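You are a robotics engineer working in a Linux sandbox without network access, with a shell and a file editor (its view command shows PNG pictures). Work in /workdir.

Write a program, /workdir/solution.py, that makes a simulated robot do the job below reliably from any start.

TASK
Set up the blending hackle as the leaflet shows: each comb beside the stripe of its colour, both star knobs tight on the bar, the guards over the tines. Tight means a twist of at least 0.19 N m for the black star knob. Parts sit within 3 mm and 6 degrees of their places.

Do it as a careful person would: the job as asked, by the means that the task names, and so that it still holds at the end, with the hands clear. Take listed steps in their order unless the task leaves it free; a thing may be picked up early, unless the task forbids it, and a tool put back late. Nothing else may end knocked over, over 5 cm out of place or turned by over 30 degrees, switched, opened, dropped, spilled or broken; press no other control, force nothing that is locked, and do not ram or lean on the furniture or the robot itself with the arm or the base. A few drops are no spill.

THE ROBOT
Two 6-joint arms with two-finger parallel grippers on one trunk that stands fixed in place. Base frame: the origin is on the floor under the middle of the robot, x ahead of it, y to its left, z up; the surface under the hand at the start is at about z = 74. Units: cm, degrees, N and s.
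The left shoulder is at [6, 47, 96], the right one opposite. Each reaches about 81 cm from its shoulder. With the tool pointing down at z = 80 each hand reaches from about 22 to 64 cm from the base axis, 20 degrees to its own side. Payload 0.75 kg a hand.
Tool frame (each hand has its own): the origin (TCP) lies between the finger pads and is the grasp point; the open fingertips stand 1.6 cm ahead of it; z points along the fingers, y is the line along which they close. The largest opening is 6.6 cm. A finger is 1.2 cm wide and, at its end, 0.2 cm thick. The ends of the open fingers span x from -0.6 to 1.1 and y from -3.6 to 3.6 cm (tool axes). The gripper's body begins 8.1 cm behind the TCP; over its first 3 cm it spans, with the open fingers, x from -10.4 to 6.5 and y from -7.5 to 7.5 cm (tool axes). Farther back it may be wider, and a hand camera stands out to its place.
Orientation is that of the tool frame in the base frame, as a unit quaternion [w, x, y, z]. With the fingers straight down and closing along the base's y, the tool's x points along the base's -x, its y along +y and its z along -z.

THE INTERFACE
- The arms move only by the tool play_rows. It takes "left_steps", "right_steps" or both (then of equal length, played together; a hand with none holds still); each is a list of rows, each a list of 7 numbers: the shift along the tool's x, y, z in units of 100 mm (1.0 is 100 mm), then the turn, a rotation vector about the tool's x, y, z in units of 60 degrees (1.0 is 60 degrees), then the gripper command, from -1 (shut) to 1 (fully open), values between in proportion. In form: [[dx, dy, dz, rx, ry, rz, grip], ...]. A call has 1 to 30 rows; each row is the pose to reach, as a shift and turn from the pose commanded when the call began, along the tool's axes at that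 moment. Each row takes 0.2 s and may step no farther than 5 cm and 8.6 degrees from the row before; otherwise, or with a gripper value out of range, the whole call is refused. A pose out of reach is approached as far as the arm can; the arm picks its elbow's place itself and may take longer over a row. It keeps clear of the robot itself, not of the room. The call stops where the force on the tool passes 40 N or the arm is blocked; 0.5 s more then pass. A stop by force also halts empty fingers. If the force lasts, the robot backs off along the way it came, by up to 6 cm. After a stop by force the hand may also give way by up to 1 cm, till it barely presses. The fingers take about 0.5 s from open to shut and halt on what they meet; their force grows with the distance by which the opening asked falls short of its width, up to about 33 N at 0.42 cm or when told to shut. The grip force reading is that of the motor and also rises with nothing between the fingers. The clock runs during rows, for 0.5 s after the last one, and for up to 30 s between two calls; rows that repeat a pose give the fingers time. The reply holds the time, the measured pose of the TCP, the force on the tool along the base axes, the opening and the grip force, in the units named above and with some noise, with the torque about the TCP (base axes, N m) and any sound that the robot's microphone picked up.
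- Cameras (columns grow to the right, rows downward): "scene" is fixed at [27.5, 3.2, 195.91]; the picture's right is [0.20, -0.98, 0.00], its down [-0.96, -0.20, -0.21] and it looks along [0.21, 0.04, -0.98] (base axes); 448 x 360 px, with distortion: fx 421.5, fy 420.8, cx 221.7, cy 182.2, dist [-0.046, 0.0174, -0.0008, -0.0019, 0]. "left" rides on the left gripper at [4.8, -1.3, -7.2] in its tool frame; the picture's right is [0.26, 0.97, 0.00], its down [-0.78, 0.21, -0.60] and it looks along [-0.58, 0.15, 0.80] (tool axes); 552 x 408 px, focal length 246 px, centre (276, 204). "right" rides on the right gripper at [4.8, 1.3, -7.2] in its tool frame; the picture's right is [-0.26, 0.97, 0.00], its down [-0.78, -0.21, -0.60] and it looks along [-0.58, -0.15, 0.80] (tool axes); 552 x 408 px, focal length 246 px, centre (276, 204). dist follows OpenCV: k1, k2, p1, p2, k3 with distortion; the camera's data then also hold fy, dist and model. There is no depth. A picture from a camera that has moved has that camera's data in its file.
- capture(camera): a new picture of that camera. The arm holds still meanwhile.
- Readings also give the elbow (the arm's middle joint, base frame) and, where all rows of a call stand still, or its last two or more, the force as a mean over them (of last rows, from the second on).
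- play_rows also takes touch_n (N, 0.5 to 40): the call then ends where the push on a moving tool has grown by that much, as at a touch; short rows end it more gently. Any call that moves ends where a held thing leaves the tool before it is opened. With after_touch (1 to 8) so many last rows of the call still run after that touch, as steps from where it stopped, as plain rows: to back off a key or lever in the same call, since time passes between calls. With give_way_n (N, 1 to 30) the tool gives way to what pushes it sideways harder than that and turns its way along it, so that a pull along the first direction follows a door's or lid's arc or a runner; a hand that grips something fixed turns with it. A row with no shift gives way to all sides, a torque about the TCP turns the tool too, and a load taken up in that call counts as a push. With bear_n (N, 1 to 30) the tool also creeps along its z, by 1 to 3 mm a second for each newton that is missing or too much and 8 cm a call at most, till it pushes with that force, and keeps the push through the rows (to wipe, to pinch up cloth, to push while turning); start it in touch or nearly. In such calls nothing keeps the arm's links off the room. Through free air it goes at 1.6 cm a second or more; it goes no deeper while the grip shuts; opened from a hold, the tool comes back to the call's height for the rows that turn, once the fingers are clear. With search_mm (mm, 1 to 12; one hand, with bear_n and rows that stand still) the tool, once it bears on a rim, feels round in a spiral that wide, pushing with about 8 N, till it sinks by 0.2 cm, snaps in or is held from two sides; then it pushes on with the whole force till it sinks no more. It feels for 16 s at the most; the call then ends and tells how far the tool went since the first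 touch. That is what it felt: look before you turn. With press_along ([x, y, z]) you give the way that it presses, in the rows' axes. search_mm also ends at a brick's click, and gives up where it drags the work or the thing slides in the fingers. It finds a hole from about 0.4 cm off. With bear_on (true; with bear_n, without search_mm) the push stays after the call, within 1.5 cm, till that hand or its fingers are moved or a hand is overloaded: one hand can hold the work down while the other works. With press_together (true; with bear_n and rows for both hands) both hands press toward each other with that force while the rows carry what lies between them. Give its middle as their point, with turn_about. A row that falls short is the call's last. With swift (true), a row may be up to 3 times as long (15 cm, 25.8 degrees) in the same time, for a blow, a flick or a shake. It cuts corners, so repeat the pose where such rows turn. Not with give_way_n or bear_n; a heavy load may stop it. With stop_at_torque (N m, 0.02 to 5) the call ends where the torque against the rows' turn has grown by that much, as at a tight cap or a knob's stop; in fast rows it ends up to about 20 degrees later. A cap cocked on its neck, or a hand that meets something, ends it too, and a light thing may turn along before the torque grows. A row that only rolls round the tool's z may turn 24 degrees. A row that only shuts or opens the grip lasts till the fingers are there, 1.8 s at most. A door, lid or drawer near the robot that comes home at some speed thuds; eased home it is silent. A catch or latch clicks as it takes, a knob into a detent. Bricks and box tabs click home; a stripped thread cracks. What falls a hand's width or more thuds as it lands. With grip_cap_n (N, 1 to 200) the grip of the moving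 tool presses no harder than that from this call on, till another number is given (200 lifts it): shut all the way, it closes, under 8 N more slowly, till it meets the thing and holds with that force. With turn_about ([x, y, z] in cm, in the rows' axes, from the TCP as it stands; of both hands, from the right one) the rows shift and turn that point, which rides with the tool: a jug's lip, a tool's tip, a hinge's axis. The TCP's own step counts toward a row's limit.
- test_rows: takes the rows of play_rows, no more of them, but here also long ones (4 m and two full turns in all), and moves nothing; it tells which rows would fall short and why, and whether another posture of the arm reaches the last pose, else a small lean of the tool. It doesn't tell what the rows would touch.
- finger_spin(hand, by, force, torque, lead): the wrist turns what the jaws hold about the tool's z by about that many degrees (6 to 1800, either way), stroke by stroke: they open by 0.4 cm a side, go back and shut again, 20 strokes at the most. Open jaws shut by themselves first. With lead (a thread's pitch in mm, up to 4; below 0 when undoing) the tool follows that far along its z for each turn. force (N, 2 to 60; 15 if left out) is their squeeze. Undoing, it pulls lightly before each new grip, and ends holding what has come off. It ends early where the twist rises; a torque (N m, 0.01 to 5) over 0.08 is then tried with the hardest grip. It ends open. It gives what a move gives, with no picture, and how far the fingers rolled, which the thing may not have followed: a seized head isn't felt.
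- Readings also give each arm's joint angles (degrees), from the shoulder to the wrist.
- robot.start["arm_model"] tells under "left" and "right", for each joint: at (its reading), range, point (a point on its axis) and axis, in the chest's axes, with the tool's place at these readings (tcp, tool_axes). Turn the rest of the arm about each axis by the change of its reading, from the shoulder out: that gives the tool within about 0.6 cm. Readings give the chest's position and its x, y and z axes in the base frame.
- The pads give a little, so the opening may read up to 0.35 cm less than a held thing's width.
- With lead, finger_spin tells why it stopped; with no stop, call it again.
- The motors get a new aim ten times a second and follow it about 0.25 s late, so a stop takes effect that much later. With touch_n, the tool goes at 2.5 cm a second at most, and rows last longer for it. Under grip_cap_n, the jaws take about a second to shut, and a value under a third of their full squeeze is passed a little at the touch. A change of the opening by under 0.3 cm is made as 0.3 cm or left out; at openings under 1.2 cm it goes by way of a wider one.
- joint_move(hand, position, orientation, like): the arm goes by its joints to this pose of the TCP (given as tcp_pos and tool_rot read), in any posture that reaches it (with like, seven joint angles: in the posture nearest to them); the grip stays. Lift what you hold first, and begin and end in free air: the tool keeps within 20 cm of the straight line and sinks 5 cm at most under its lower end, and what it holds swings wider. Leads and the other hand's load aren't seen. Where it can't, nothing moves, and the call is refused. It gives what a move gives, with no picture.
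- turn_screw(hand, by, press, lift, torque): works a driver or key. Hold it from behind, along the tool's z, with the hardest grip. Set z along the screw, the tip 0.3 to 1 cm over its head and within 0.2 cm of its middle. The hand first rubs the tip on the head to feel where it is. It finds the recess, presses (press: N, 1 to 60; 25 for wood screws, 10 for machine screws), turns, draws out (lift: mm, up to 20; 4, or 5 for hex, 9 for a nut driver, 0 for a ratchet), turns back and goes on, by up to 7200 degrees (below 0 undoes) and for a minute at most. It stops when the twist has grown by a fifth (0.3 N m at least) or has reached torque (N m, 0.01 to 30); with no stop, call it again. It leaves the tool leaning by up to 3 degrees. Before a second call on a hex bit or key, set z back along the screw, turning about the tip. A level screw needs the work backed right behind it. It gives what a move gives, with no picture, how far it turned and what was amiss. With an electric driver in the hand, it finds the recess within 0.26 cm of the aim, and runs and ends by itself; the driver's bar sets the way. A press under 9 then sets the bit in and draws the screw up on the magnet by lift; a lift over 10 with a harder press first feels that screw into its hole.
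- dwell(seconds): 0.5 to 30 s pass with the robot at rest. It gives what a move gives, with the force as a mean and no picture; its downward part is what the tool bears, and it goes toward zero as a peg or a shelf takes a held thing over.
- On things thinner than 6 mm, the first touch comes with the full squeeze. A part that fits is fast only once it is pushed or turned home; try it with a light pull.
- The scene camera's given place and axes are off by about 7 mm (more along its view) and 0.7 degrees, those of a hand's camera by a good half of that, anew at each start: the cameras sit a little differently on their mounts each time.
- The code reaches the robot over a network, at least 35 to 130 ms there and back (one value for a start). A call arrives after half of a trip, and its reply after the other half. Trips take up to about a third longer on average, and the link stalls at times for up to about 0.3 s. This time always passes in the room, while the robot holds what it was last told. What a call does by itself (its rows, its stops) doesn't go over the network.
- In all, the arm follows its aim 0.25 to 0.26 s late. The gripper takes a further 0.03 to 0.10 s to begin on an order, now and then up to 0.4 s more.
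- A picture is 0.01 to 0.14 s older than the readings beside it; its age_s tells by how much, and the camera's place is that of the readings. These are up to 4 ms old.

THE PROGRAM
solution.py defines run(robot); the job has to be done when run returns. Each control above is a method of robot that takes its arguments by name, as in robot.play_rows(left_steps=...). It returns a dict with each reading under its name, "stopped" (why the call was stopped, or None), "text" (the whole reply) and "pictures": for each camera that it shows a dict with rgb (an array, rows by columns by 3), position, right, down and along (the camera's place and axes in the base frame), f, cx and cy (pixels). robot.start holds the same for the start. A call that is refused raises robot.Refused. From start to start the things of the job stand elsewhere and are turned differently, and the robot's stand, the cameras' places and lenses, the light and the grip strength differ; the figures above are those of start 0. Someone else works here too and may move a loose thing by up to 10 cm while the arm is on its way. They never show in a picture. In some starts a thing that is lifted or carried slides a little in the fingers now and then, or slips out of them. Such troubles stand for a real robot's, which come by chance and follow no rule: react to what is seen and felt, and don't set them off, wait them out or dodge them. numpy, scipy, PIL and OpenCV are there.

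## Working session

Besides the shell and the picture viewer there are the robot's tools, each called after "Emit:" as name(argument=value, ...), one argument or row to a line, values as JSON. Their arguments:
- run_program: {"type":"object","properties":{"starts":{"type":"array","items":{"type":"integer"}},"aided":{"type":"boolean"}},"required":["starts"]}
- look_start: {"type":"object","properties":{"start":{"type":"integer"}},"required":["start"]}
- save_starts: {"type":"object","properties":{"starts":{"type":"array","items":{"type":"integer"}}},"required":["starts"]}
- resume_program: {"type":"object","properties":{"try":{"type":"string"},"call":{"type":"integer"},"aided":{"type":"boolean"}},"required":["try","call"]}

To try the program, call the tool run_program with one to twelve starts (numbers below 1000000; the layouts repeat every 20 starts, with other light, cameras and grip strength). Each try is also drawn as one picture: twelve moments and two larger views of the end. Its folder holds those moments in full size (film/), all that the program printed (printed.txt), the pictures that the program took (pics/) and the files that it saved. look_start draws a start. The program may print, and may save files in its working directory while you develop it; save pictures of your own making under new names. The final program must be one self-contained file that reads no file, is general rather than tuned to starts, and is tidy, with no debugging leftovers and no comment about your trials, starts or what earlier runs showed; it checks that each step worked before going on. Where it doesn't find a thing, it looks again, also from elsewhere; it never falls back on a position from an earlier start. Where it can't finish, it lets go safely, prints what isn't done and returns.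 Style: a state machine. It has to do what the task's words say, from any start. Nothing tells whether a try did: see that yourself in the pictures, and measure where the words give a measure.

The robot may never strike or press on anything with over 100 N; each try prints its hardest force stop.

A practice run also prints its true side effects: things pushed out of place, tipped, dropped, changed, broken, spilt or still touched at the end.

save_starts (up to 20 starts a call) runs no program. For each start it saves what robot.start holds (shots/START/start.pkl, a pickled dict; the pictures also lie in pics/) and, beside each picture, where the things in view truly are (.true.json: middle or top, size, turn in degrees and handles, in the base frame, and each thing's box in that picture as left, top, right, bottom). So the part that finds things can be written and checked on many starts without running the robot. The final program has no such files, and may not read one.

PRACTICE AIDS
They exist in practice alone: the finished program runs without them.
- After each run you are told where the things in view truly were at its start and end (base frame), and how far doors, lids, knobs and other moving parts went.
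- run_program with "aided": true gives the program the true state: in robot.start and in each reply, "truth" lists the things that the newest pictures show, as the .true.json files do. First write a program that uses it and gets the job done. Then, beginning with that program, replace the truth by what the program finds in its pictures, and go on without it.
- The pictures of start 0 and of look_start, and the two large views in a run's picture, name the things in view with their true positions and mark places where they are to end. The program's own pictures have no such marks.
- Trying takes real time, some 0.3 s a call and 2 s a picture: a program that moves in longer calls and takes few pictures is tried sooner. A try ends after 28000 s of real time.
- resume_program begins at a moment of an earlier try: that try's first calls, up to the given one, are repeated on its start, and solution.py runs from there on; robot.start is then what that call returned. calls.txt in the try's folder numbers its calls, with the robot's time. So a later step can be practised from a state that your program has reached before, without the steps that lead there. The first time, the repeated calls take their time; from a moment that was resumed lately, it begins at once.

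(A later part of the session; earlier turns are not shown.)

```bash
cd /workdir && ls && wc -l src/* && cat build.sh && cat src/10_geometry.py && cat src/30_arm.py
```

```text
__pycache__
build.sh
dev
pics
runs
shots
solution.py
src
src_v1
src_v2
start0
tmp
  124 src/10_geometry.py
  284 src/20_vision.py
  389 src/30_arm.py
  286 src/40_parts.py
  159 src/50_room.py
   89 src/60_tow.py
  281 src/70_hands.py
  325 src/90_job.py
 1937 total
#!/bin/bash
# build.sh final | dev [python lines put before the hooks]
cd /workdir
case "$1" in
 final) cat src/[0-9]*.py > solution.py;;
 dev) { cat src/[0-9]*.py; echo; echo "$2"; cat dev/hooks.py; } > solution.py;;
esac
python -m py_compile solution.py
import enum
import itertools

import cv2
import numpy as np
from scipy import ndimage
from scipy.spatial import ConvexHull
from scipy.spatial.transform import Rotation

# ------------------------------------------------------------------ geometry (cm, degrees)


def shift(x=0.0, y=0.0, z=0.0):
    pose = np.eye(4)
    pose[:3, 3] = x, y, z
    return pose


def turn(x=0.0, y=0.0, z=0.0):
    pose = np.eye(4)
    pose[:3, :3] = cv2.Rodrigues(np.radians([x, y, z]))[0]
    return pose


def frame(axes, origin):
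    pose = np.eye(4)
    left, _, right = np.linalg.svd(axes)
    pose[:3, :3], pose[:3, 3] = left @ right, origin
    return pose


def inverse(pose):
    result = np.eye(4)
    result[:3, :3] = pose[:3, :3].T
    result[:3, 3] = -pose[:3, :3].T @ pose[:3, 3]
    return result


def apply(pose, points):
    return np.asarray(points, float) @ pose[:3, :3].T + pose[:3, 3]


def moved(pose, step):
    """The pose after a shift and a turn (six numbers) in its own axes."""
    return pose @ shift(*step[:3]) @ turn(*step[3:])


def difference(start, end):
    """The step that moves start to end."""
    between = inverse(start) @ end
    return np.r_[between[:3, 3], Rotation.from_matrix(between[:3, :3]).as_rotvec(degrees=True)]


def flat(x, y, z, yaw):
    return shift(x, y, z) @ turn(z=yaw)


def yaw_of(pose):
    return np.degrees(np.arctan2(pose[1, 0], pose[0, 0]))


def tilt_of(pose):
    return np.degrees(np.arccos(np.clip(pose[2, 2], -1, 1)))


def wrap(angle, period=360.0):
    return (angle + period / 2) % period - period / 2


def unit(vectors):
    return vectors / np.maximum(np.linalg.norm(vectors, axis=-1, keepdims=True), 1e-9)


def apart(a, b):
    """The level distance between two poses."""
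    return np.linalg.norm(a[:2, 3] - b[:2, 3])


def within(a, b, cm, degrees):
    step = difference(a, b)
    return np.linalg.norm(step[:3]) < cm and np.linalg.norm(step[3:]) < degrees


class Convex:
    """A convex body: its corners, its planes and its edges with their two faces."""

    def __init__(self, corners):
        self.corners = np.array(corners, float)
        hull = ConvexHull(self.corners)
        self.planes = np.unique(hull.equations.round(6), axis=0)
        edges = []
        for i, neighbours in enumerate(hull.neighbors):
            for j in neighbours:
                a, b = hull.equations[i, :3], hull.equations[j, :3]
                if j > i and a @ b < 0.9999:
                    ends = np.intersect1d(hull.simplices[i], hull.simplices[j])
                    edges.append([*self.corners[ends], a, b])
        self.edges = np.array(edges)

    def pierce(self, eye, points):
        """Where the rays from the eye (0) through the points (1) enter and leave."""
        rate = (points - eye) @ self.planes[:, :3].T
        rate[np.abs(rate) < 1e-9] = 1e-9
        at = -(self.planes[:, :3] @ eye + self.planes[:, 3]) / rate
        return np.where(rate < 0, at, -np.inf).max(1), np.where(rate > 0, at, np.inf).min(1)

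    def distance(self, points):
        """About how far the points lie outside (below zero: inside)."""
        return (points @ self.planes[:, :3].T + self.planes[:, 3]).max(1)


def box(length, width, bottom, top, x=0.0, y=0.0):
    return Convex(list(itertools.product((x - length / 2, x + length / 2),
                                         (y - width / 2, y + width / 2), (bottom, top))))


def ring(radius, z, count, phase=0.0, x=0.0, y=0.0):
    angle = np.radians(phase + np.arange(count) * 360 / count)
    return np.c_[x + radius * np.cos(angle), y + radius * np.sin(angle), np.full(count, z)]


def prism(radius, bottom, top, count, x=0.0, y=0.0):
    return Convex(np.r_[ring(radius, bottom, count, 0, x, y), ring(radius, top, count, 0, x, y)])


# ------------------------------------------------------------------ the arms

SHOULDER = np.array([6.0, 47.0, 96.0])
UPPER_ARM, ELBOW_SET, FOREARM, HAND = 30.0, 5.955, 30.0, 19.97
JOINT_LOW = np.array([-170, -45, 33, -115, 14, -168])
JOINT_HIGH = np.array([170, 66, 150, 115, 122, 168])
STIFFNESS = np.array([1.2, 4.0, 5.0, 0.8, 2.5, 0.15])  # N m a degree
OPEN = 6.6
LEANS = (-38.0, 50.0)  # within these the hand keeps off the table; above zero the camera is on the low side
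TABLE = 74.0
DOWN = np.diag([-1.0, 1.0, -1.0, 1.0])
TIPS = shift(0.47, 0.0, 1.6)
CAMERAS = {
    "left": frame([[0.2563, -0.7758, -0.5765], [0.9666, 0.2055, 0.1531], [0, -0.5965, 0.8026]], [4.858, -1.2, -7.138]),
    "right": frame([[-0.2562, -0.7756, -0.5769], [0.9666, -0.2054, -0.1531], [0, -0.5969, 0.8024]],
                   [4.865, 1.263, -7.223]),
}
# How far the terms of an arm's error model may stray: base, flange, joint zeros, waves of the big joints, links.
ERROR_SIGMA = np.r_[[0.3] * 6, [0.15] * 3, [0.3] * 3, 1, 1, 1, 2.5, 1.5, 2.5, [0.45] * 6, 0.3, 0.3]


def hand_pose(point, heading, lean=0.0, towards=None):
    """The tool with its fingertips at the point, its camera facing the heading and its fingers leaning.

    They point away from the wrist towards the heading, unless another bearing is given."""
    towards = heading if towards is None else towards
    return shift(*point) @ turn(z=towards) @ turn(y=-lean) @ turn(z=heading - towards) @ DOWN @ inverse(TIPS)


def forward(shoulder, angles, stretch=(0.0, 0.0)):
    waist, lift, elbow, roll, pitch, spin = angles
    return (shift(*shoulder) @ turn(z=waist) @ turn(y=lift) @ shift(ELBOW_SET, 0, UPPER_ARM + stretch[0])
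            @ turn(y=elbow) @ shift(z=FOREARM + stretch[1]) @ turn(z=roll) @ turn(y=pitch) @ turn(z=spin)
            @ shift(z=HAND))


def backward(shoulder, pose):
    """The joint angles for a tool pose; for one out of reach, those of the straight arm."""
    wrist = pose[:3, 3] - HAND * pose[:3, 2] - shoulder
    upper, span = np.hypot(UPPER_ARM, ELBOW_SET), np.linalg.norm(wrist)
    bend = np.arctan2(ELBOW_SET, UPPER_ARM)
    cosines = (upper ** 2 + span ** 2 - FOREARM ** 2) / (2 * upper * span), \
        (span ** 2 - upper ** 2 - FOREARM ** 2) / (2 * upper * FOREARM)
    inner, outer = np.arccos(np.clip(cosines, -1, 1))
    waist, lift, elbow = np.degrees([np.arctan2(wrist[1], wrist[0]),
                                     np.arctan2(np.hypot(*wrist[:2]), wrist[2]) - inner - bend, outer + bend])
    rest = (turn(z=waist) @ turn(y=lift + elbow))[:3, :3].T @ pose[:3, :3]
    hand = np.arctan2(rest[1, 2], rest[0, 2]), np.arccos(np.clip(rest[2, 2], -1, 1)), np.arctan2(rest[2, 1], -rest[2, 0])
    return np.r_[waist, lift, elbow, np.degrees(hand)]


def in_range(angles):
    return bool(((angles > JOINT_LOW) & (angles < JOINT_HIGH)).all())


def finger_rows(width):
    """Samples along the dark outline of the two open fingertips."""
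    rows = []
    for side in (1, -1):
        front, rear = np.array([[0.964, side * (width / 2 + 0.031), 1.672], [-0.016, side * (width / 2 - 0.019), 1.555]])
        for a, b, outward in ((front, front + [0.609, side * 1.275, -3], [1, 0, 0.6]), (front, rear, [0, -side, 0.5]),
                              (rear, rear + [-1.053, side * 0.285, -3], [-0.3, -side, 0])):
            rows.append(edge_rows(a, b, outward, -GREY, CAMERAS["left"][:3, 3], spacing=0.01))
    return np.vstack(rows)


def finger_body(side, levels):
    return Convex([[x, side * y, z] for z, xs, ys in levels for x in xs for y in ys])


FINGERS = {side: [finger_body(side, [(1.72, (-0.08, 1.02), (-0.05, 0.1)), (-4.2, (-2.15, 2.25), (0.45, 2.6))]),
                  finger_body(side, [(-4.05, (-2.1, 2.35), (0.4, 2.5)), (-4.7, (-2.3, 3.0), (0.4, 2.65)),
                                     (-6.2, (-2.8, 2.95), (0.4, 2.75))])] for side in (1, -1)}


PALM = box(16.9, 15, -18, -8.1, x=-1.95)


def finger_screens(pose, width):
    return [(pose @ shift(y=side * width / 2), bodies) for side, bodies in FINGERS.items()]


class Trouble(Exception):
    """A step did not work."""


class Rethink(Trouble):
    """A part was seen to lie otherwise than the step had reckoned with."""


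class Arm:
    """One arm. Its poses are those of the real fingers: the motor readings corrected by an error model."""

    def __init__(self, robot, name):
        self.robot, self.name = robot, name
        self.side = 1 if name == "left" else -1
        self.shoulder = SHOULDER * [1, self.side, 1]
        self.errors = np.zeros(len(ERROR_SIGMA))
        self.mount = CAMERAS[name]
        self.gains = np.ones(3)
        self.opening = OPEN
        self.part = self.hold = self.taken = None  # what it holds; how that lies in it now, and did at first
        self.read(robot.start)
        self.resume()

    def read(self, reply):
        w, x, y, z = reply[self.name + "_tool_rot"]
        joints = np.delete(reply[self.name + "_joint angles"], 2) * [-self.side, 1, 1, -self.side, 1, -self.side]
        axes = Rotation.from_quat([x, y, z, w]).as_matrix() + forward(self.shoulder, joints)[:3, :3]
        self.angles = backward(self.shoulder, frame(axes, reply[self.name + "_tcp_pos"]))
        self.width = reply[self.name + "_grip_width"]
        self.reply = reply

    def pose_at(self, angles, errors=None):
        errors = self.errors if errors is None else errors
        wave = np.radians(2 * (angles[:3] - [-35 * self.side, 35, 70]))
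        angles = angles + errors[12:18] + np.r_[errors[18:21] * np.sin(wave) + errors[21:24] * (np.cos(wave) - 1), 0, 0, 0]
        base = moved(shift(*self.shoulder), errors[:6])
        return moved(base @ forward(np.zeros(3), angles, errors[24:26]), errors[6:12])

    @property
    def pose(self):
        return self.pose_at(self.angles)

    @property
    def tips(self):
        return (self.pose @ TIPS)[:3, 3]

    def solve(self, pose):
        """The joint angles that put the real fingers at this pose."""
        ideal = angles = backward(self.shoulder, pose)
        aim = pose
        for _ in range(3):
            aim = pose @ inverse(self.pose_at(angles)) @ forward(self.shoulder, angles)
            angles = backward(self.shoulder, aim)
        angles[5] = ideal[5] + wrap(angles[5] - ideal[5])
        return angles

    def reaches(self, pose):
        return in_range(self.solve(pose))

    def nearest(self, pose):
        """The pose, tipped about the fingertips towards the shoulder as far as the arm's length needs."""
        tips = (pose @ TIPS)[:3, 3]
        radial = flat(*tips, self.bearing(tips))
        for lean in range(40):
            tipped = radial @ turn(y=-lean) @ inverse(radial) @ pose
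            if self.solve(tipped)[2] > JOINT_LOW[2] + 1:
                break
        return tipped

    def bearing(self, point):
        return np.degrees(np.arctan2(point[1] - self.shoulder[1], point[0] - self.shoulder[0]))

    def distance(self, point):
        return np.linalg.norm(point[:2] - self.shoulder[:2])

    def slack(self, angles):
        """How far each joint sags under its order, and how far friction lets it trail."""
        lift, fore = np.radians([angles[1], angles[1] + angles[2]])
        load = 5.4 * np.sin(lift + 0.17) + 2.9 * np.sin(fore)
        return (np.array([0, 0.2 + 0.14 * load, 0.35, 0, 0, 0]),
                np.array([0.06, 0.16 + 0.095 * abs(load), 0.2, 0.06, 0.06, 0.06]))

    def levers(self, angles):
        """For each joint, its torque for a unit force on the fingertips along each of the base axes."""
        tips = [(forward(self.shoulder, angles + step) @ TIPS)[:3, 3] for step in np.r_[np.zeros((1, 6)), 1e-3 * np.eye(6)]]
        return np.degrees(np.array(tips[1:]) - tips[0]) * 10

    def order_for(self, angles, way, push=None):
        sag, trail = self.slack(angles)
        strain = 0 if push is None else self.levers(angles) @ push / STIFFNESS
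        return forward(self.shoulder, angles - sag + way * trail + strain)

    def push(self):
        """The force of the fingertips, told by how far the joints stay from their orders."""
        sag, trail = self.slack(self.angles)
        strain = backward(self.shoulder, self.aim) + sag - self.way * trail - self.angles
        weight = 1 / (0.15 + 0.3 * trail[:5]) / STIFFNESS[:5]
        return np.linalg.lstsq(self.levers(self.angles)[:5] * weight[:, None],
                               (strain * STIFFNESS)[:5] * weight, rcond=None)[0]

    def twist(self):
        """The torque about the fingers' direction, in N m."""
        return abs(self.pose[:3, 2] @ self.reply[self.name + "_torque"])

    def resume(self):
        """Takes up from the readings after the robot has moved or stopped by itself."""
        self.way, self.drawn = np.zeros(6), False
        self.aim = self.order_for(self.angles, self.way)

    def orders(self, path, push):
        """The orders that lead the joints along a path, each joint with the lead that its friction needs."""
        orders, before, turned = [], self.angles, self.angles[1]
        for angles in path:
            moving = np.abs(angles - before) > 0.04
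            if moving[1] and (angles[1] - before[1]) * self.way[1] <= 0:
                turned = before[1]
            self.way = np.where(moving, np.sign(angles - before), self.way)
            before = np.where(moving, angles, before)
            orders.append(self.order_for(angles, self.way, push))
        self.drawn = abs(before[1] - turned) >= min(2.5, np.ptp(np.r_[self.angles[1], path[:, 1]]) / 2)
        return orders

    def settle(self):
        """Tells from the readings after a free move where the motors' aim really is.

        A shoulder that turned back at the very end may have stuck anywhere within its friction."""
        ways = [self.way] if self.drawn else [np.r_[self.way[0], way, self.way[2:]] for way in np.linspace(-1, 1, 9)]
        drifts = np.array([difference(self.aim, self.order_for(self.angles, way)) for way in ways])
        sizes = np.linalg.norm(drifts[:, :3], axis=1)
        if sizes.min() > 1.6:
            raise Trouble(f"something is in the {self.name} hand's way")
        self.way = ways[sizes.argmin()]
        self.aim = moved(self.aim, drifts[sizes.argmin()] * (1.0 if sizes.min() > 0.5 else 0.6))

    def route(self, stations, speed=3.5, straight=True):
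        """Joint angles for rows through the stations, at a speed in cm a row, slowing down at the end."""
        dense, last = [self.angles], self.pose
        for station in stations:
            step = difference(last, station)
            count = int(max(np.linalg.norm(step[:3]) / 2, np.linalg.norm(step[3:]) / 6)) + 1
            if straight:
                dense += [self.solve(moved(last, step * k / count)) for k in range(1, count + 1)]
            else:
                dense += list(np.linspace(dense[-1], self.solve(station), count + 1)[1:])
            last = station
        dense = np.array(dense)
        if not in_range(dense[-1]):
            raise Trouble(f"the {self.name} hand can't reach there")
        poses = [forward(self.shoulder, angles) for angles in dense]
        steps = np.array([difference(a, b) for a, b in zip(poses, poses[1:])])
        lengths = np.maximum(np.linalg.norm(steps[:, :3], axis=1), np.linalg.norm(steps[:, 3:], axis=1) / 2.2)
        marks = np.r_[0, np.cumsum(np.maximum(lengths, 0.25 * np.abs(np.diff(dense, axis=0)).max(1)) + 1e-6)]
        stops, pace = [marks[-1]], min(speed, 0.12)
        while stops[-1] - pace > 0:
            stops.append(stops[-1] - pace)
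            pace = min(speed, 2.5 * pace)
        return np.array([[np.interp(stop, marks, joint) for joint in dense.T] for stop in stops[::-1]])

    def go(self, *stations, speed=3.5, straight=True, **options):
        return drive({self: self.route(stations, speed, straight)}, **options)

    def feel(self):
        """Lets the robot feel round with the held part, pressing down, till that sinks."""
        play([{self: self.aim}] * 2, True, bear_n=8, search_mm=4, press_along=(-self.pose[2, :3]).tolist())
        self.resume()

    def view(self, picture=None):
        picture = picture or self.robot.capture(camera=self.name)["pictures"][self.name]
        view = View(picture, self.pose @ self.mount, self.gains)
        view.arm, view.angles = self, self.angles
        view.screens = finger_screens(self.pose, self.width)
        return view

    def outlook(self, pose):
        """What the camera would have in sight with the open hand at this pose."""
        view = View(self.robot.start["pictures"][self.name], pose @ self.mount)
        view.screens = finger_screens(pose, OPEN)
        return view

    def balance(self, view):
        """Sets the camera's gains so that the table has its usual colour."""
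        pixels = view.project(np.dstack([Plan((33, -45), (62, 45), 0.5).grid, np.full((58, 180), TABLE)]))
        colours = view.sample(cv2.blur(view.rgb, (5, 5)), pixels)[view.inside(pixels)] + 1
        logs = np.log(colours)
        warm, green = logs[:, 0] - logs[:, 2], logs[:, 1] - (logs[:, 0] + logs[:, 2]) / 2
        table = (np.abs(warm - 0.08) < 0.2) & (green > 0.06) & (colours[:, 1] > 60)
        if table.sum() > 200:
            change = np.array([132, 142, 127]) / np.median(colours[table], 0)
            self.gains = self.gains * change
            view.rgb, view.shades = np.minimum(view.rgb * change, 255 * self.gains.min()).astype(np.float32), {}

    def find_fingers(self, picture):
        """Measures the camera's place on the gripper from the open fingers in its picture."""
        rows = finger_rows(self.width)
        fit = fit_pose([View(picture, CAMERAS[self.name])], lambda eye: rows, np.eye(4), [0.35] * 3 + [0.25] * 3,
                       (24, 24, 16, 10, 6, 4, 3, 2))
        self.mount = inverse(fit.pose) @ CAMERAS[self.name]
        return fit.share > 0.8


def drive(paths, free=True, push=None, pause=False, may_stop=False, **options):
    """Leads arms along paths of joint angles, all at once. Tells whether they got through.

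    With pause the fingers first go to their ordered opening. A free move is one that touches nothing."""
    count = max(len(path) for path in paths.values())
    orders = {}
    for arm, path in paths.items():
        marks = np.linspace(len(path), 1, count)[::-1] - 1
        orders[arm] = [arm.aim] + arm.orders(np.transpose([np.interp(marks, range(len(path)), joint)
                                                           for joint in np.transpose(path)]), push)
    rows = [{arm: arm.aim for arm in paths}] * pause
    for index in range(count):
        steps = {arm: difference(*poses[index:index + 2]) for arm, poses in orders.items()}
        parts = int(max(max(np.linalg.norm(step[:3]) / 4.7, np.linalg.norm(step[3:]) / 8.4) for step in steps.values())) + 1
        rows += [{arm: moved(orders[arm][index], step * k / parts) for arm, step in steps.items()}
                 for k in range(1, parts + 1)]
    done = all(play(rows[first:first + 30], may_stop, **options) for first in range(0, len(rows), 30))
    if done and free:
        for arm in paths:
            arm.settle()
    return done


def grip(arms, opening):
    for arm in arms:
        arm.opening = opening
    play([{arm: arm.aim for arm in arms}] * 2)


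def play(rows, may_stop=False, **options):
    """Sends rows, each an order for the same arms, to the motors."""
    for arm in rows[0]:
        grip = float(np.clip(2 * arm.opening / OPEN - 1, -1, 1))
        options[arm.name + "_steps"] = [(difference(arm.aim, row[arm]) / [10, 10, 10, 60, 60, 60]).tolist() + [grip]
                                        for row in rows]
    reply = arm.robot.play_rows(**options)
    for arm, order in rows[-1].items():
        arm.read(reply)
        arm.aim = order
        if reply["stopped"]:
            arm.resume()
    if reply["stopped"] and not may_stop:
        raise Trouble(f"the {arm.name} arm was stopped: {reply['stopped']}")
    return not reply["stopped"]


class Calibration:
    """A Kalman filter over both arms' error models and the places of the things that lie flat on the table."""

    def __init__(self, arms):
        self.arms = arms
        self.values = np.zeros(2 * len(ERROR_SIGMA))
        self.covariance = np.diag(np.tile(ERROR_SIGMA, 2) ** 2)
        self.marks = {}

    def add(self, name, pose):
        """Starts a landmark anew near this pose."""
        if name not in self.marks:
            self.marks[name] = len(self.values), pose[2, 3]
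            self.values, self.covariance = np.pad(self.values, (0, 3)), np.pad(self.covariance, (0, 3))
        own = slice(self.marks[name][0], self.marks[name][0] + 3)
        self.values[own] = pose[0, 3], pose[1, 3], yaw_of(pose)
        self.covariance[own], self.covariance[:, own] = 0, 0
        self.covariance[own, own] = np.diag([10.0, 10.0, 20.0]) ** 2

    def loosen(self, name, cm, degrees):
        """Allows for a landmark having crept."""
        own = self.marks[name][0] + np.arange(3)
        self.covariance[own, own] += np.square([cm, cm, degrees])

    def place(self, name, values=None):
        first, height = self.marks[name]
        x, y, yaw = (self.values if values is None else values)[first:first + 3]
        return flat(x, y, height, yaw)

    def update(self, name, view, fit):
        """Takes in a sighting of a landmark, and puts the view's camera where the new model has it."""
        arm, size = view.arm, len(ERROR_SIGMA)
        seen = inverse(view.pose) @ fit.pose
        own = size * self.arms.index(arm) + np.arange(size)
        used = np.r_[own, self.marks[name][0] + np.arange(3)]
        noise = 4 * fit.covariance + np.diag([0.1, 0.1, 0.15, 0.8, 0.8, 0.3]) ** 2

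        def misfit(values):
            return difference(self.place(name, values), arm.pose_at(view.angles, values[own]) @ arm.mount @ seen)

        for fresh in (False, True):
            values = self.values
            for _ in range(2):
                slopes, now = np.zeros((6, len(values))), misfit(values)
                slopes[:, used] = np.array([misfit(values + 1e-3 * step) - now
                                            for step in np.eye(len(values))[used]]).T * 1e3
                surprise = now + slopes @ (self.values - values)
                weight = np.linalg.inv(slopes @ self.covariance @ slopes.T + noise)
                gain = self.covariance @ slopes.T @ weight
                values = self.values - gain @ surprise
            self.surprise = surprise @ weight @ surprise
            if self.surprise < 30:
                self.values, self.covariance = values, self.covariance - gain @ slopes @ self.covariance
                break
            if not fresh:
                self.add(name, flat(*fit.pose[:2, 3], self.marks[name][1], yaw_of(fit.pose)))
        for number, each in enumerate(self.arms):
            each.errors = self.values[size * number:size * (number + 1)].copy()
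        view.move_to(arm.pose_at(view.angles) @ arm.mount)
        return view.pose @ seen
```

```bash
cd /workdir && cat src/70_hands.py
```

```text
# ------------------------------------------------------------------ handling the parts

RETREAT = 4.5  # a hand looks at a part from this far before its grasp
CLOSE = (20, 14, *WIDE[1:])  # the reaches of a fit from that near
SLIDES = [TIPS @ shift(z=z) @ turn(y=angle) @ inverse(TIPS) for z in (0, 0.6) for angle in (0, 8, -8, 18, -18)]


def lean_of(tool):
    return np.degrees(np.arctan2(-tool[2, 0], -tool[2, 2]))


def excess_lean(tool):
    return lean_of(tool) - np.clip(lean_of(tool), *LEANS)


class Hands(Room):
    """Moves the hands among the things; takes parts, carries them, fits them and sets them down."""

    def holders(self):
        return [arm for arm in self.arms if arm.part]

    def nearest_arm(self, pose):
        return min(self.arms, key=lambda arm: arm.distance(pose[:3, 3]))

    @staticmethod
    def lowest(arm, pose):
        """The height of the lowest point of the hand at this pose, with what it holds."""
        shapes = [*finger_screens(pose, arm.opening), (pose, [PALM])]
        if arm.part:
            shapes.append((pose @ arm.hold, arm.part.kind.bodies))
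        return min(apply(place, body.corners)[:, 2].min() for place, bodies in shapes for body in bodies)

    def raised(self, arm, pose):
        for _ in range(2):
            pose = arm.nearest(shift(z=max(0, SAFE - self.lowest(arm, pose))) @ pose)
        return pose

    def travel(self, goals):
        """Leads the hands to their goals, high over all things. Two hands with one part go straight."""
        paths = {}
        for arm, goal in goals.items():
            ends = [arm.solve(self.raised(arm, pose)) for pose in (arm.pose, goal)]
            way = np.linspace(*ends, 2 if len(self.holders()) == 2 else 8)
            paths[arm] = arm.route([*(self.raised(arm, arm.pose_at(angles)) for angles in way), goal],
                                   2.5 if arm.part else 3.5)
        drive(paths)

    @staticmethod
    def rise(arms, height):
        drive({arm: arm.route([arm.nearest(shift(z=height) @ arm.pose)], 1.2) for arm in arms})

    def park(self, *arms):
        away = [arm for arm in arms if apart(arm.pose, lookout(arm, 0)) > 2]
        if away:
            self.travel({arm: lookout(arm, 0) for arm in away})

    def make_way(self, arm):
        self.park(*(other for other in self.arms if other is not arm))

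    @staticmethod
    def clearance(pose, opening, obstacles):
        return min(body.distance(apply(inverse(place), obstacles)).min()
                   for place, bodies in [*finger_screens(pose, opening), (pose, [PALM])] for body in bodies)

    def easiest(self, arm, poses, opening, but=(), tipping=20.0, burdens=0.0):
        """The number of the tool pose that suits best, or None. The hand may be tipped so far to reach it."""
        obstacles, costs = self.obstacles(but), []
        for wanted in poses:
            pose = arm.nearest(wanted)
            angles, tipped = arm.solve(pose), np.linalg.norm(difference(wanted, pose)[3:])
            cost = np.inf
            if in_range(angles) and tipped <= tipping and abs(angles[5]) < 150:
                gap = min(self.clearance(shift(z=z) @ pose, opening, obstacles) for z in (0, 1.5, 3))
                cost = tipped / 8 + abs(angles[5]) / 90 + abs(angles[5] - arm.angles[5]) / 300 + 6 * max(0.7 - gap, 0)
            costs.append(cost)
        return int(np.argmin(np.add(costs, burdens))) if min(costs) < 12 else None

    def grasp_for(self, arm, part, grasps):
        """The best of the grasps. A toppled part has its own, of which those are best that let it be stood up."""
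        burdens = 0.0
        if toppled(part.pose):
            grasps = part.kind.righting_grasps(part.pose)
            burdens = np.array([abs(excess_lean(grasp)) / 8 + abs(lean_of(grasp)) / 40 for grasp in grasps])
        best = self.easiest(arm, [part.pose @ grasp for grasp in grasps], part.kind.opening, [part], burdens=burdens)
        return None if best is None else grasps[best]

    def sight(self, arm, part):
        """The pose of a loose part as the hand before it sees it."""
        view, kind = arm.view(), part.kind
        screens = self.screens([part])
        fit = kind.fit(view, part.pose, CLOSE, screens)
        if fit.share < 0.7:
            view.hide(screens)
            guesses = kind.search([view], part.pose[:2, 3] - 8, part.pose[:2, 3] + 8)[:3]
            fit = max([fit, *(kind.fit(view, guess, WIDE) for guess in guesses)], key=Fit.worth)
        if fit.share < 0.85 and kind.falls:
            near = fit.pose if fit.share > 0.3 else part.pose
            fit = max([fit, *(kind.fit(view, kind.lying(near, fall), WIDE, screens, 2)
                              for fall in [np.eye(4), *kind.falls])], key=Fit.worth)
        if fit.share < 0.55 or fit.count < 15:
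            raise Trouble(f"the {kind.name} is not where it was")
        turned = difference(part.pose, fit.pose)[5]
        return fit.pose @ turn(z=wrap(turned, kind.symmetry) - turned)

    def take(self, part, choices):
        """Takes a loose part; choices tells for each hand that is to hold it the grasps to choose from."""
        kind, seen = part.kind, None
        for _ in range(4):
            grasps = {arm: self.grasp_for(arm, part, options) for arm, options in choices.items()}
            if any(grasp is None for grasp in grasps.values()):
                raise (Rethink if seen else Trouble)(f"the fingers can't get at the {kind.name}")
            hovers = {arm: arm.nearest(part.pose @ grasp @ shift(z=-RETREAT)) for arm, grasp in grasps.items()}
            if seen and all(within(arm.pose, hover, 2, 25) for arm, hover in hovers.items()):
                break
            for arm in choices:
                arm.opening = max(kind.opening, 4.0)
            self.travel(hovers)
            seen = {arm: self.sight(arm, part) for arm in choices}
            before, part.pose = part.pose, next(iter(seen.values()))
            if toppled(before) != toppled(part.pose):
                raise Rethink(f"the {kind.name} lies otherwise than it seemed")
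        else:
            raise Trouble(f"the {kind.name} does not stay in one place")
        grip(choices, kind.opening)
        drive({arm: arm.route([arm.nearest(shift(z=z) @ seen[arm] @ grasp) for z in (3, 0)], 1.2)
               for arm, grasp in grasps.items()})
        grip(choices, 0)
        if any(abs(arm.width - kind.width) > 0.35 for arm in choices):
            raise Trouble(f"the fingers did not get the {kind.name}")
        self.loose.remove(part)
        for arm in choices:
            arm.part = part
            arm.hold = arm.taken = kind.squared(inverse(arm.pose) @ seen[arm])
        self.rise(choices, 3)
        for arm in choices:
            self.see_held(arm, arm.view())

    def see_held(self, arm, view):
        """Measures how the part lies in the fingers. Before its own colour it may show too few edges for that."""
        kind, screens = arm.part.kind, self.screens([arm.part])
        fit = fit_pose([view], kind.model, arm.pose @ arm.hold, kind.play, WIDE, screens, arm.pose @ arm.taken)
        if fit.share < 0.75:
            guesses = [arm.pose @ slide @ arm.hold for slide in SLIDES]
            guesses += [arm.pose @ arm.hold @ variant for variant in kind.variants[1:3]]
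            slid = best_fit([view], kind.model, guesses, np.multiply(kind.play, [4, 1, 4, 1, 3, 1]), WIDE, screens)
            if slid.worth() > 1.3 * fit.worth() and slid.share > 0.7:
                fit, arm.taken = slid, inverse(arm.pose) @ slid.pose
        if abs(arm.width - kind.width) > 0.35 or fit.share < 0.5 and kind.tint(view, arm.pose @ arm.hold, screens) < -0.2:
            raise Trouble(f"the {kind.name} is not seen in the fingers")
        if fit.share > 0.5:
            arm.hold = inverse(arm.pose) @ fit.pose

    def let_go(self):
        """Opens the hands that hold a part, lifts them off it and gives the part, which counts as loose."""
        arms = self.holders()
        part = arms[0].part
        part.pose = arms[0].pose @ arms[0].hold
        grip(arms, part.kind.opening)
        self.loose.append(part)
        for arm in arms:
            arm.part = None
        self.rise(arms, 3.5)
        return part

    def put_down(self, wish):
        """Stands the held part on free ground near the wish, as upright as the hand's lean allows."""
        def standing(arm, spot, height=0.0):
            tool = spot @ inverse(arm.hold)
            tool = tool @ TIPS @ turn(y=excess_lean(tool)) @ inverse(TIPS)
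            return shift(z=TABLE + height - kind.bottom(tool @ arm.hold)) @ tool

        arms = self.holders()
        kind = arms[0].part.kind
        for spot in self.free_spots(kind, wish):
            ways = [spot @ turn(z=angle) for angle in kind.turns]
            best = self.easiest(arms[0], [standing(arms[0], way) for way in ways], kind.opening, tipping=1)
            if best is not None and all(arm.reaches(standing(arm, ways[best])) for arm in arms):
                break
        else:
            raise Trouble(f"there is no room for the {kind.name}")
        self.travel({arm: arm.nearest(standing(arm, ways[best], 1.5)) for arm in arms})
        for arm in arms:
            self.see_held(arm, arm.view())
        drive({arm: arm.route([arm.nearest(standing(arm, ways[best], -0.15))], 0.6) for arm in arms}, free=False)
        self.let_go()

    def see_seat(self, view, seat):
        block = self.see_block(view)
        if block is None:
            raise Trouble("the block is not where it was")
        return block @ seat

    def aim(self, seat, held=True):
        """Looks with each holding hand. Gives its pose with the part seated, and how far off that it is now.

        A part in two hands pivots in their fingers, so there each hand keeps its lean and only minds its own end."""
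        goals, misses, arms = {}, [], self.holders()
        for arm in arms:
            view = arm.view()
            if held:
                self.see_held(arm, view)
            place = self.see_seat(view, seat)
            foot = np.r_[apply(inverse(arm.hold), TIPS[:3, 3])[:2], -arm.part.kind.height]
            goal = place @ inverse(arm.hold if len(arms) == 1 else arm.taken)
            goals[arm] = shift(*apply(place, foot) - apply(goal @ arm.hold, foot)) @ goal
            misses.append(apply(arm.pose @ arm.hold, foot) - apply(place, foot))
        return goals, np.array(misses)

    def lower(self, seat, rim, rest=0.0, feel=False):
        """Lowers the held part into its seat, from over the rim that it has to pass, to where it comes to rest.

        With feel, a hand that is left on the rim feels round for the way in."""
        def move(heights, speed, **options):
            drive({arm: arm.route([arm.nearest(shift(z=z) @ goal) for z in heights], speed)
                   for arm, goal in goals.items()}, **options)

        sunk = min((rim + rest) / 2, rest + 0.45)
        self.travel({arm: self.raised(arm, self.block @ seat @ inverse(arm.hold)) for arm in self.holders()})
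        goals, misses = self.aim(seat)
        move([max(misses[:, 2].min() - 1, rim + 1), rim + 1], 1.5)
        for _ in range(5):
            for _ in range(5):
                goals, misses = self.aim(seat)
                if np.linalg.norm(misses[:, :2], axis=1).max() < 0.12 and np.abs(misses[:, 2] - rim - 0.3).max() < 0.25:
                    break
                move([rim + 0.3], 0.5)
            for depth in sorted({max(rim - 0.5, rest - 0.2) if feel else rest - 0.2, rest - 0.2}, reverse=True):
                move([depth], 0.4, free=False)
                goals, misses = self.aim(seat, held=False)
                stuck = [arm for arm, miss in zip(goals, misses) if miss[2] > max(sunk, depth + 0.35)]
                if stuck and feel:
                    for arm in stuck:
                        arm.feel()
                    goals, misses = self.aim(seat, held=False)
                if misses[:, 2].max() > max(sunk, depth + 0.35):
                    break
            else:
                return
            move([rim + 0.7], 0.6)
        raise Trouble(f"the {self.holders()[0].part.kind.name} does not go into its place")

    def vantage(self, arm, kind, place, screens, views):
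        """A pose, high over all things and unlike those of the views, that shows a seat well from aslant."""
        foot, scores = apply(place, kind.middle), []
        for swing, back, side in itertools.product((0, 40, -40, 80, -80), (3, 10), (-7, 0, 7)):
            pose = flat(*foot, yaw_of(arm.pose @ DOWN) + swing) @ hand_pose((-back, side, 0), 0, 10)
            pose = self.raised(arm, pose)
            if arm.reaches(pose):
                view = arm.outlook(pose)
                points = apply(place, kind.seated_model(apply(inverse(place), view.eye))[:, :3])
                fresh = all(np.linalg.norm(view.eye - other.eye) > 6 for other in views)
                aslant = unit(view.eye - foot)[2] < 0.93
                scores.append((view.shows(points, screens).sum() * fresh * aslant * (1 - abs(swing) / 200), pose))
        if not scores:
            raise Trouble(f"the {kind.name}'s place can't be looked at")
        return max(scores, key=lambda score: score[0])[1]

    def seated(self, kind, seat, views, arm=None, but=()):
        """The pose on the block of a part that sits in the seat, or None if two views show none.

        Views are taken as far as those at hand don't do, and added to them."""
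        arm, denials = arm or self.nearest_arm(self.block @ seat), 0
        screens = self.screens([BLOCK, self.sitter(kind, seat), *but])
        for number in range(len(views) + 3):
            if number == len(views):
                self.make_way(arm)
                arm.opening = OPEN
                self.travel({arm: self.vantage(arm, kind, self.block @ seat, screens, views)})
                views.append(arm.view())
                views[-1].block = self.see_seat(views[-1], np.eye(4))
            view = views[number]
            fit = kind.fit_seated(view, view.block @ seat, screens)
            if fit.expected >= 25 and unit(view.eye - apply(fit.pose, kind.middle))[2] < 0.95:
                if fit.share > 0.6:
                    return inverse(view.block) @ fit.pose
                denials += 1
            if denials >= 2 and number >= len(views) - 1:
                break
        return None
```

```bash
cd /workdir && cat src/90_job.py
```

```text
# ------------------------------------------------------------------ the job

TIGHT, FIRM = 0.21, 0.3  # N m: the least twist that a knob may be left with, and what it is turned to if the grip allows
KNOB_RIM, KNOB_REST = STUD_TOP - BAR_HEIGHT, 0.6  # over its seat: on top of the stud, and on the thread's start
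SETBACKS = 14


class State(enum.Enum):
    CALIBRATE, SURVEY, CHOOSE, TOW, STAND_UP, COMB, BAR, KNOB, TIGHTEN, GUARD, INSPECT, RECOVER, FINISH, END = range(14)


STEPS = {BLUE_COMB: State.COMB, RED_COMB: State.COMB, BAR: State.BAR, KNOB: State.KNOB, GUARD: State.GUARD}


class Job(Hands):
    """The state machine. Each state has a method of its name, which checks its work and gives the next state."""

    def __init__(self, robot):
        super().__init__(robot)
        self.robot = robot
        self.kind = None  # of the part that is next by the leaflet
        self.slack = []  # the knobs that are on their studs and not tight yet
        self.towed_to = None
        self.pulls = self.setbacks = 0

    def run(self):
        state = State.CALIBRATE
        while state is not State.END:
            state = self.step(state)

    def step(self, state):
        try:
            return getattr(self, state.name.lower())()
        except (Trouble, self.robot.Refused) as trouble:
            print(f"{state.name.lower()}: {trouble}")
            self.setbacks += 1
            if state is State.FINISH:
                return State.END
            if self.setbacks >= SETBACKS:
                return State.FINISH
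            return State.CHOOSE if isinstance(trouble, Rethink) else State.RECOVER

    def calibrate(self):
        for arm in self.arms:
            if not arm.find_fingers(self.robot.start["pictures"][arm.name]):
                arm.go(lookout(arm, 0), straight=False)
                arm.find_fingers(self.robot.capture(camera=arm.name)["pictures"][arm.name])
        return State.SURVEY

    def survey(self):
        self.park(*self.arms)
        for arm in self.arms:
            arm.opening = OPEN
        views = self.look_round()
        if self.kind:
            self.review([BLUE_COMB, RED_COMB] if self.kind is RED_COMB else [self.kind])
        self.take_stock(views)
        return State.CHOOSE

    def review(self, kinds):
        """Looks anew which seats of these kinds are taken."""
        views = []
        for kind in kinds:
            for seat in SEATS[kind]:
                known, pose = self.sitter(kind, seat), self.seated(kind, seat, views, but=self.loose)
                if known and pose is None:
                    self.fitted.remove(known)
                    self.slack = [knob for knob in self.slack if knob is not known]
                elif pose is not None and not known:
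                    self.fitted.append(Part(kind, seat))
                    self.slack += self.fitted[-1:] * (kind is KNOB)

    def choose(self):
        self.kind = KNOB if self.slack else next((kind for kind in SEATS if self.empty_seats(kind)), None)
        if self.kind is None:
            return State.INSPECT
        if self.towed_to is None or not within(self.block, self.towed_to, 4, 10):
            return State.TOW
        if self.slack:
            return State.TIGHTEN
        if not self.parts(self.kind):
            raise Trouble(f"no {self.kind.name} is to be seen")
        return State.STAND_UP if toppled(self.next_part(self.kind).pose) else STEPS[self.kind]

    def parts(self, kind):
        return [part for part in self.loose if part.kind is kind]

    # -- the block

    def tow(self):
        """One step towards having the block where both arms reach all of its places."""
        fault, pull = Tow(self).plan()
        for bar in self.parts(BAR):
            if self.pulls < 10 and Tow(self, [bar]).plan()[0] < fault - 0.5:
                self.pulls += 1
                return self.pass_on(bar, flat(self.edge + 20, -55, TABLE, 0), BAR.grasps(10))
        if pull is None or self.pulls >= 14:
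            self.towed_to = self.block
            return State.CHOOSE
        self.pulls += 1
        self.pull(*pull)
        return State.TOW

    def pull(self, side, end, heading, length):
        """Drags the block by a stud, with the fingers closing along the way."""
        arm, way = self.left if side > 0 else self.right, turn(z=heading)[:3, 0]
        handle = shift(end * STUD_X, 0, 1.25 + BAR_HEIGHT * (not self.empty_seats(BAR)))
        point = (self.block @ handle)[:3, 3]
        bearing = arm.bearing(point)
        facing = bearing + wrap(heading + 90 - bearing, 180)
        # A nearly straight arm feels its own friction as a large force, so the hand leans till the elbow is bent.
        most = 42 - 16 * abs(np.cos(np.radians(heading - bearing)))
        lean = next((lean for lean in range(0, 44, 2) if min(
            arm.solve(hand_pose(point + step, facing, lean, bearing))[2] for step in (0, length * way))
            > (55 if lean < most else 36)), 44)
        lift = 0.012 * lean * abs(np.cos(np.radians(heading - bearing)))

        def grasp(block):
            return hand_pose((block @ handle)[:3, 3] + [0, 0, lift], facing, lean, bearing) @ shift(z=0.85)

        self.make_way(arm)
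        arm.opening = 4.0
        self.travel({arm: arm.nearest(grasp(self.block) @ shift(z=-6))})
        before = self.block
        start = grasp(self.see_seat(arm.view(), np.eye(4)))
        if not within(before, self.block, 1.5, 4):
            return
        arm.opening = 2.2
        arm.go(start @ shift(z=-2.5), start, speed=1.0, pause=True)
        grip([arm], 0)
        force, origin, stops = np.zeros(3), arm.tips, 0
        for step in range(int(length / 2) + 6):
            gone = (arm.tips - origin) @ way
            if gone > length - 0.6 or arm.width < 0.3 or stops > 2:
                break
            goal = arm.nearest(shift(*way * min(gone + min(0.7 + 0.5 * step, 2), length)) @ start)
            stops += not arm.go(goal, speed=0.8, free=False, push=np.r_[force[:2], 7], may_stop=True)
            force = arm.push()
        arm.go(arm.pose, free=False)
        grip([arm], 2.4)
        self.block = shift(*(arm.tips - origin)[:2]) @ self.block
        self.calibration.add("block", self.block)
        arm.opening = 4.0
        arm.go(arm.nearest(arm.pose @ shift(z=-3)), speed=1.5)
        self.travel({arm: lookout(arm, 3)})
        self.see_seat(arm.view(), np.eye(4))

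    # -- the parts

    def relay(self, kind):
        """The place behind the block where the hands pass a part to each other."""
        along = self.block @ turn(z=0 if self.block[1, 0] > 0 else 180)
        return along @ shift(0, -RELAY, TABLE - BLOCK_TOP + kind.height)

    def pass_on(self, part, wish, grasps):
        """The nearer hand moves a part to free ground near the wish."""
        arm = self.nearest_arm(part.pose)
        self.make_way(arm)
        self.take(part, {arm: grasps})
        self.put_down(wish)
        return State.CHOOSE

    def stand_up(self):
        part = self.next_part(self.kind)
        return self.pass_on(part, level(part.pose), [])

    def turned_for(self, arm, seat):
        """The seat, turned the way that suits the hand that holds its part."""
        ways = [seat @ turn(z=angle) for angle in arm.part.kind.turns]
        best = self.easiest(arm, [self.block @ way @ inverse(arm.hold) for way in ways], 0)
        if best is None:
            raise Trouble(f"the {arm.part.kind.name}'s place is out of reach")
        return ways[best]

    def confirm(self, arm, seat):
        """Lets go of the held part and looks whether it sits in its seat. Then it counts as fitted."""
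        part = self.let_go()
        if self.seated(part.kind, seat, [], arm, [part]) is None:
            raise Trouble(f"the {part.kind.name} does not sit in its place")
        self.loose.remove(part)
        self.fitted.append(part)
        part.pose = seat

    def next_part(self, kind):
        """The loose part to take next: one that lies on the block, or else the one nearest to the hand it is for."""
        arms = [self.nearest_arm(self.block @ self.knob_seat())] if kind is KNOB else self.arms
        return min(self.parts(kind), key=lambda part: min(arm.distance(part.pose[:3, 3]) for arm in arms)
                   - 100 * (kind.bottom(part.pose) > BLOCK_TOP - POCKET_DEPTH - 0.3))

    def knob_seat(self):
        return max(self.empty_seats(KNOB), key=lambda seat: (self.block @ seat)[1, 3])

    def comb(self):
        comb = self.next_part(self.kind)
        arm = self.nearest_arm(comb.pose)
        seat = max(self.empty_seats(self.kind), key=lambda seat: arm.distance((self.block @ seat)[:3, 3]))
        lean = next((lean for lean in range(4, 44, 2) if any(
            arm.reaches(self.block @ seat @ shift(z=2.5) @ grasp) for grasp in self.kind.grasps(lean))), 44) + 2
        self.make_way(arm)
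        self.take(comb, {arm: self.kind.grasps(lean)})
        seat = self.turned_for(arm, seat)
        self.lower(seat, POCKET_DEPTH)
        self.confirm(arm, seat)
        return State.CHOOSE

    def bar(self):
        bar = self.next_part(BAR)
        bar.pose = bar.pose @ turn(z=0 if bar.pose[1, 0] > 0 else 180)
        choices = {self.right: BAR.grasps(BAR_LEAN, -BAR_GRIP)[:1], self.left: BAR.grasps(BAR_LEAN, -BAR_GRIP)[1:]}
        if any(self.easiest(arm, [bar.pose @ grasps[0]], BAR.opening, [bar], 1) is None for arm, grasps in choices.items()):
            wish = self.relay(BAR)
            lean = next((lean for lean in range(4, 40, 2) if self.right.reaches(wish @ BAR.grasps(lean)[0])), 40) + 4
            return self.pass_on(bar, wish, BAR.grasps(lean))
        self.take(bar, choices)
        seat = SEATS[BAR][0] @ turn(z=0 if self.block[1, 0] > 0 else 180)
        self.lower(seat, STUD_TOP, feel=True)
        self.confirm(self.right, seat)
        return State.CHOOSE

    def knob(self):
        seat, knob = self.knob_seat(), self.next_part(KNOB)
        arm = self.nearest_arm(self.block @ seat)
        if self.grasp_for(arm, knob, KNOB.grasps(LEAN)) is None:
            return self.pass_on(knob, self.relay(KNOB) @ shift(x=3 * arm.side), KNOB.grasps(25))
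        self.make_way(arm)
        self.take(knob, {arm: KNOB.grasps(LEAN)})
        held = seat @ turn(z=180 * (seat[0, 3] > 0) + yaw_of(KNOB.grasps(LEAN)[0] @ arm.hold))
        self.lower(held, KNOB_RIM, KNOB_REST, feel=True)
        self.slack.append(knob)
        self.fitted.append(knob)
        knob.pose, arm.part = seat @ shift(z=KNOB_REST), None
        return State.TIGHTEN

    def tighten(self):
        """Turns a knob down its stud, stroke by stroke, till the wrist feels the twist that it is to have."""
        knob = self.slack[0]
        seat = flat(*knob.pose[:2, 3], SEATS[KNOB][0][2, 3], 180 * (knob.pose[0, 3] > 0))
        place, height = self.block @ seat, knob.pose[2, 3] - seat[2, 3]
        arm, twists = self.nearest_arm(place), []

        def grasp(angle):
            return arm.nearest(place @ shift(z=height) @ turn(z=angle) @ KNOB.grasps(LEAN)[0])

        if arm.opening > 0:
            self.make_way(arm)
            arm.opening = KNOB.opening
            self.travel({arm: arm.nearest(shift(z=3) @ grasp(0))})
            place = self.see_seat(arm.view(), seat)
            arm.go(grasp(0), speed=1.0)
        else:
            arm.go(grasp(-STROKE), free=False)
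        for _ in range(50):
            arm.opening = KNOB.width + 0.9
            arm.go(grasp(STROKE), pause=True)
            view = arm.view()
            place = self.see_seat(view, seat)
            fit = KNOB.fit_seated(view, place @ shift(z=height), self.screens([knob]))
            if fit.share < 0.45:
                raise Trouble("the knob is not on its stud")
            height = difference(place, fit.pose)[2]
            knob.pose = seat @ shift(z=height)
            if apart(arm.pose, grasp(STROKE)) > 0.2:
                arm.go(grasp(STROKE))
            grip([arm], 0)
            arm.go(grasp(-STROKE), speed=1.2 if height < 0.12 else 3.5, free=False, may_stop=True,
                   stop_at_torque=FIRM + 0.03)
            if height < 0.2:
                twists.append(arm.twist())
                if twists[-1] >= FIRM or np.greater(twists, TIGHT).sum() >= 4:
                    self.slack.remove(knob)
                    break
        grip([arm], KNOB.width + 0.9)
        arm.go(grasp(0))
        self.rise([arm], 3)
        if knob in self.slack:
            raise Trouble("the knob does not get tight")
        return State.CHOOSE

    def guard(self):
        guard = self.next_part(GUARD)
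        arm = self.nearest_arm(guard.pose)
        seat = max(self.empty_seats(GUARD), key=lambda seat: (self.block @ seat)[0, 3])
        self.make_way(arm)
        self.take(guard, {arm: GUARD.grasps(LEAN, -GUARD_GRIP)})
        seat = self.turned_for(arm, seat)
        self.lower(seat, GUARD_HEIGHT - GUARD_ROOF)
        self.confirm(arm, seat)
        return State.CHOOSE

    # -- the end

    def inspect(self):
        """Looks over all seats once more. A guard that has come off is put on again."""
        self.kind = GUARD
        self.review(SEATS)
        return State.SURVEY if [kind for kind in SEATS if self.empty_seats(kind)] == [GUARD] else State.FINISH

    def recover(self):
        """Sets down what is held and gets the hands clear, so that the table can be looked over anew."""
        for arm in self.arms:
            arm.resume()
        if self.holders():
            part = self.holders()[0].part
            try:
                self.put_down(level(part.pose))
            except Trouble:
                self.let_go()
        for arm in self.arms:
            if arm.opening == 0:
                grip([arm], arm.width + 1.4)
        return State.SURVEY

    def finish(self):
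        self.recover()
        self.park(*self.arms)
        left = [f"{len(self.empty_seats(kind))} x {kind.name} not fitted" for kind in SEATS if self.empty_seats(kind)]
        left += ["a knob is not tight"] * bool(self.slack)
        print("Not done: " + ", ".join(left) if left else "The hackle is set up.")
        return State.END


def run(robot):
    Job(robot).run()
```

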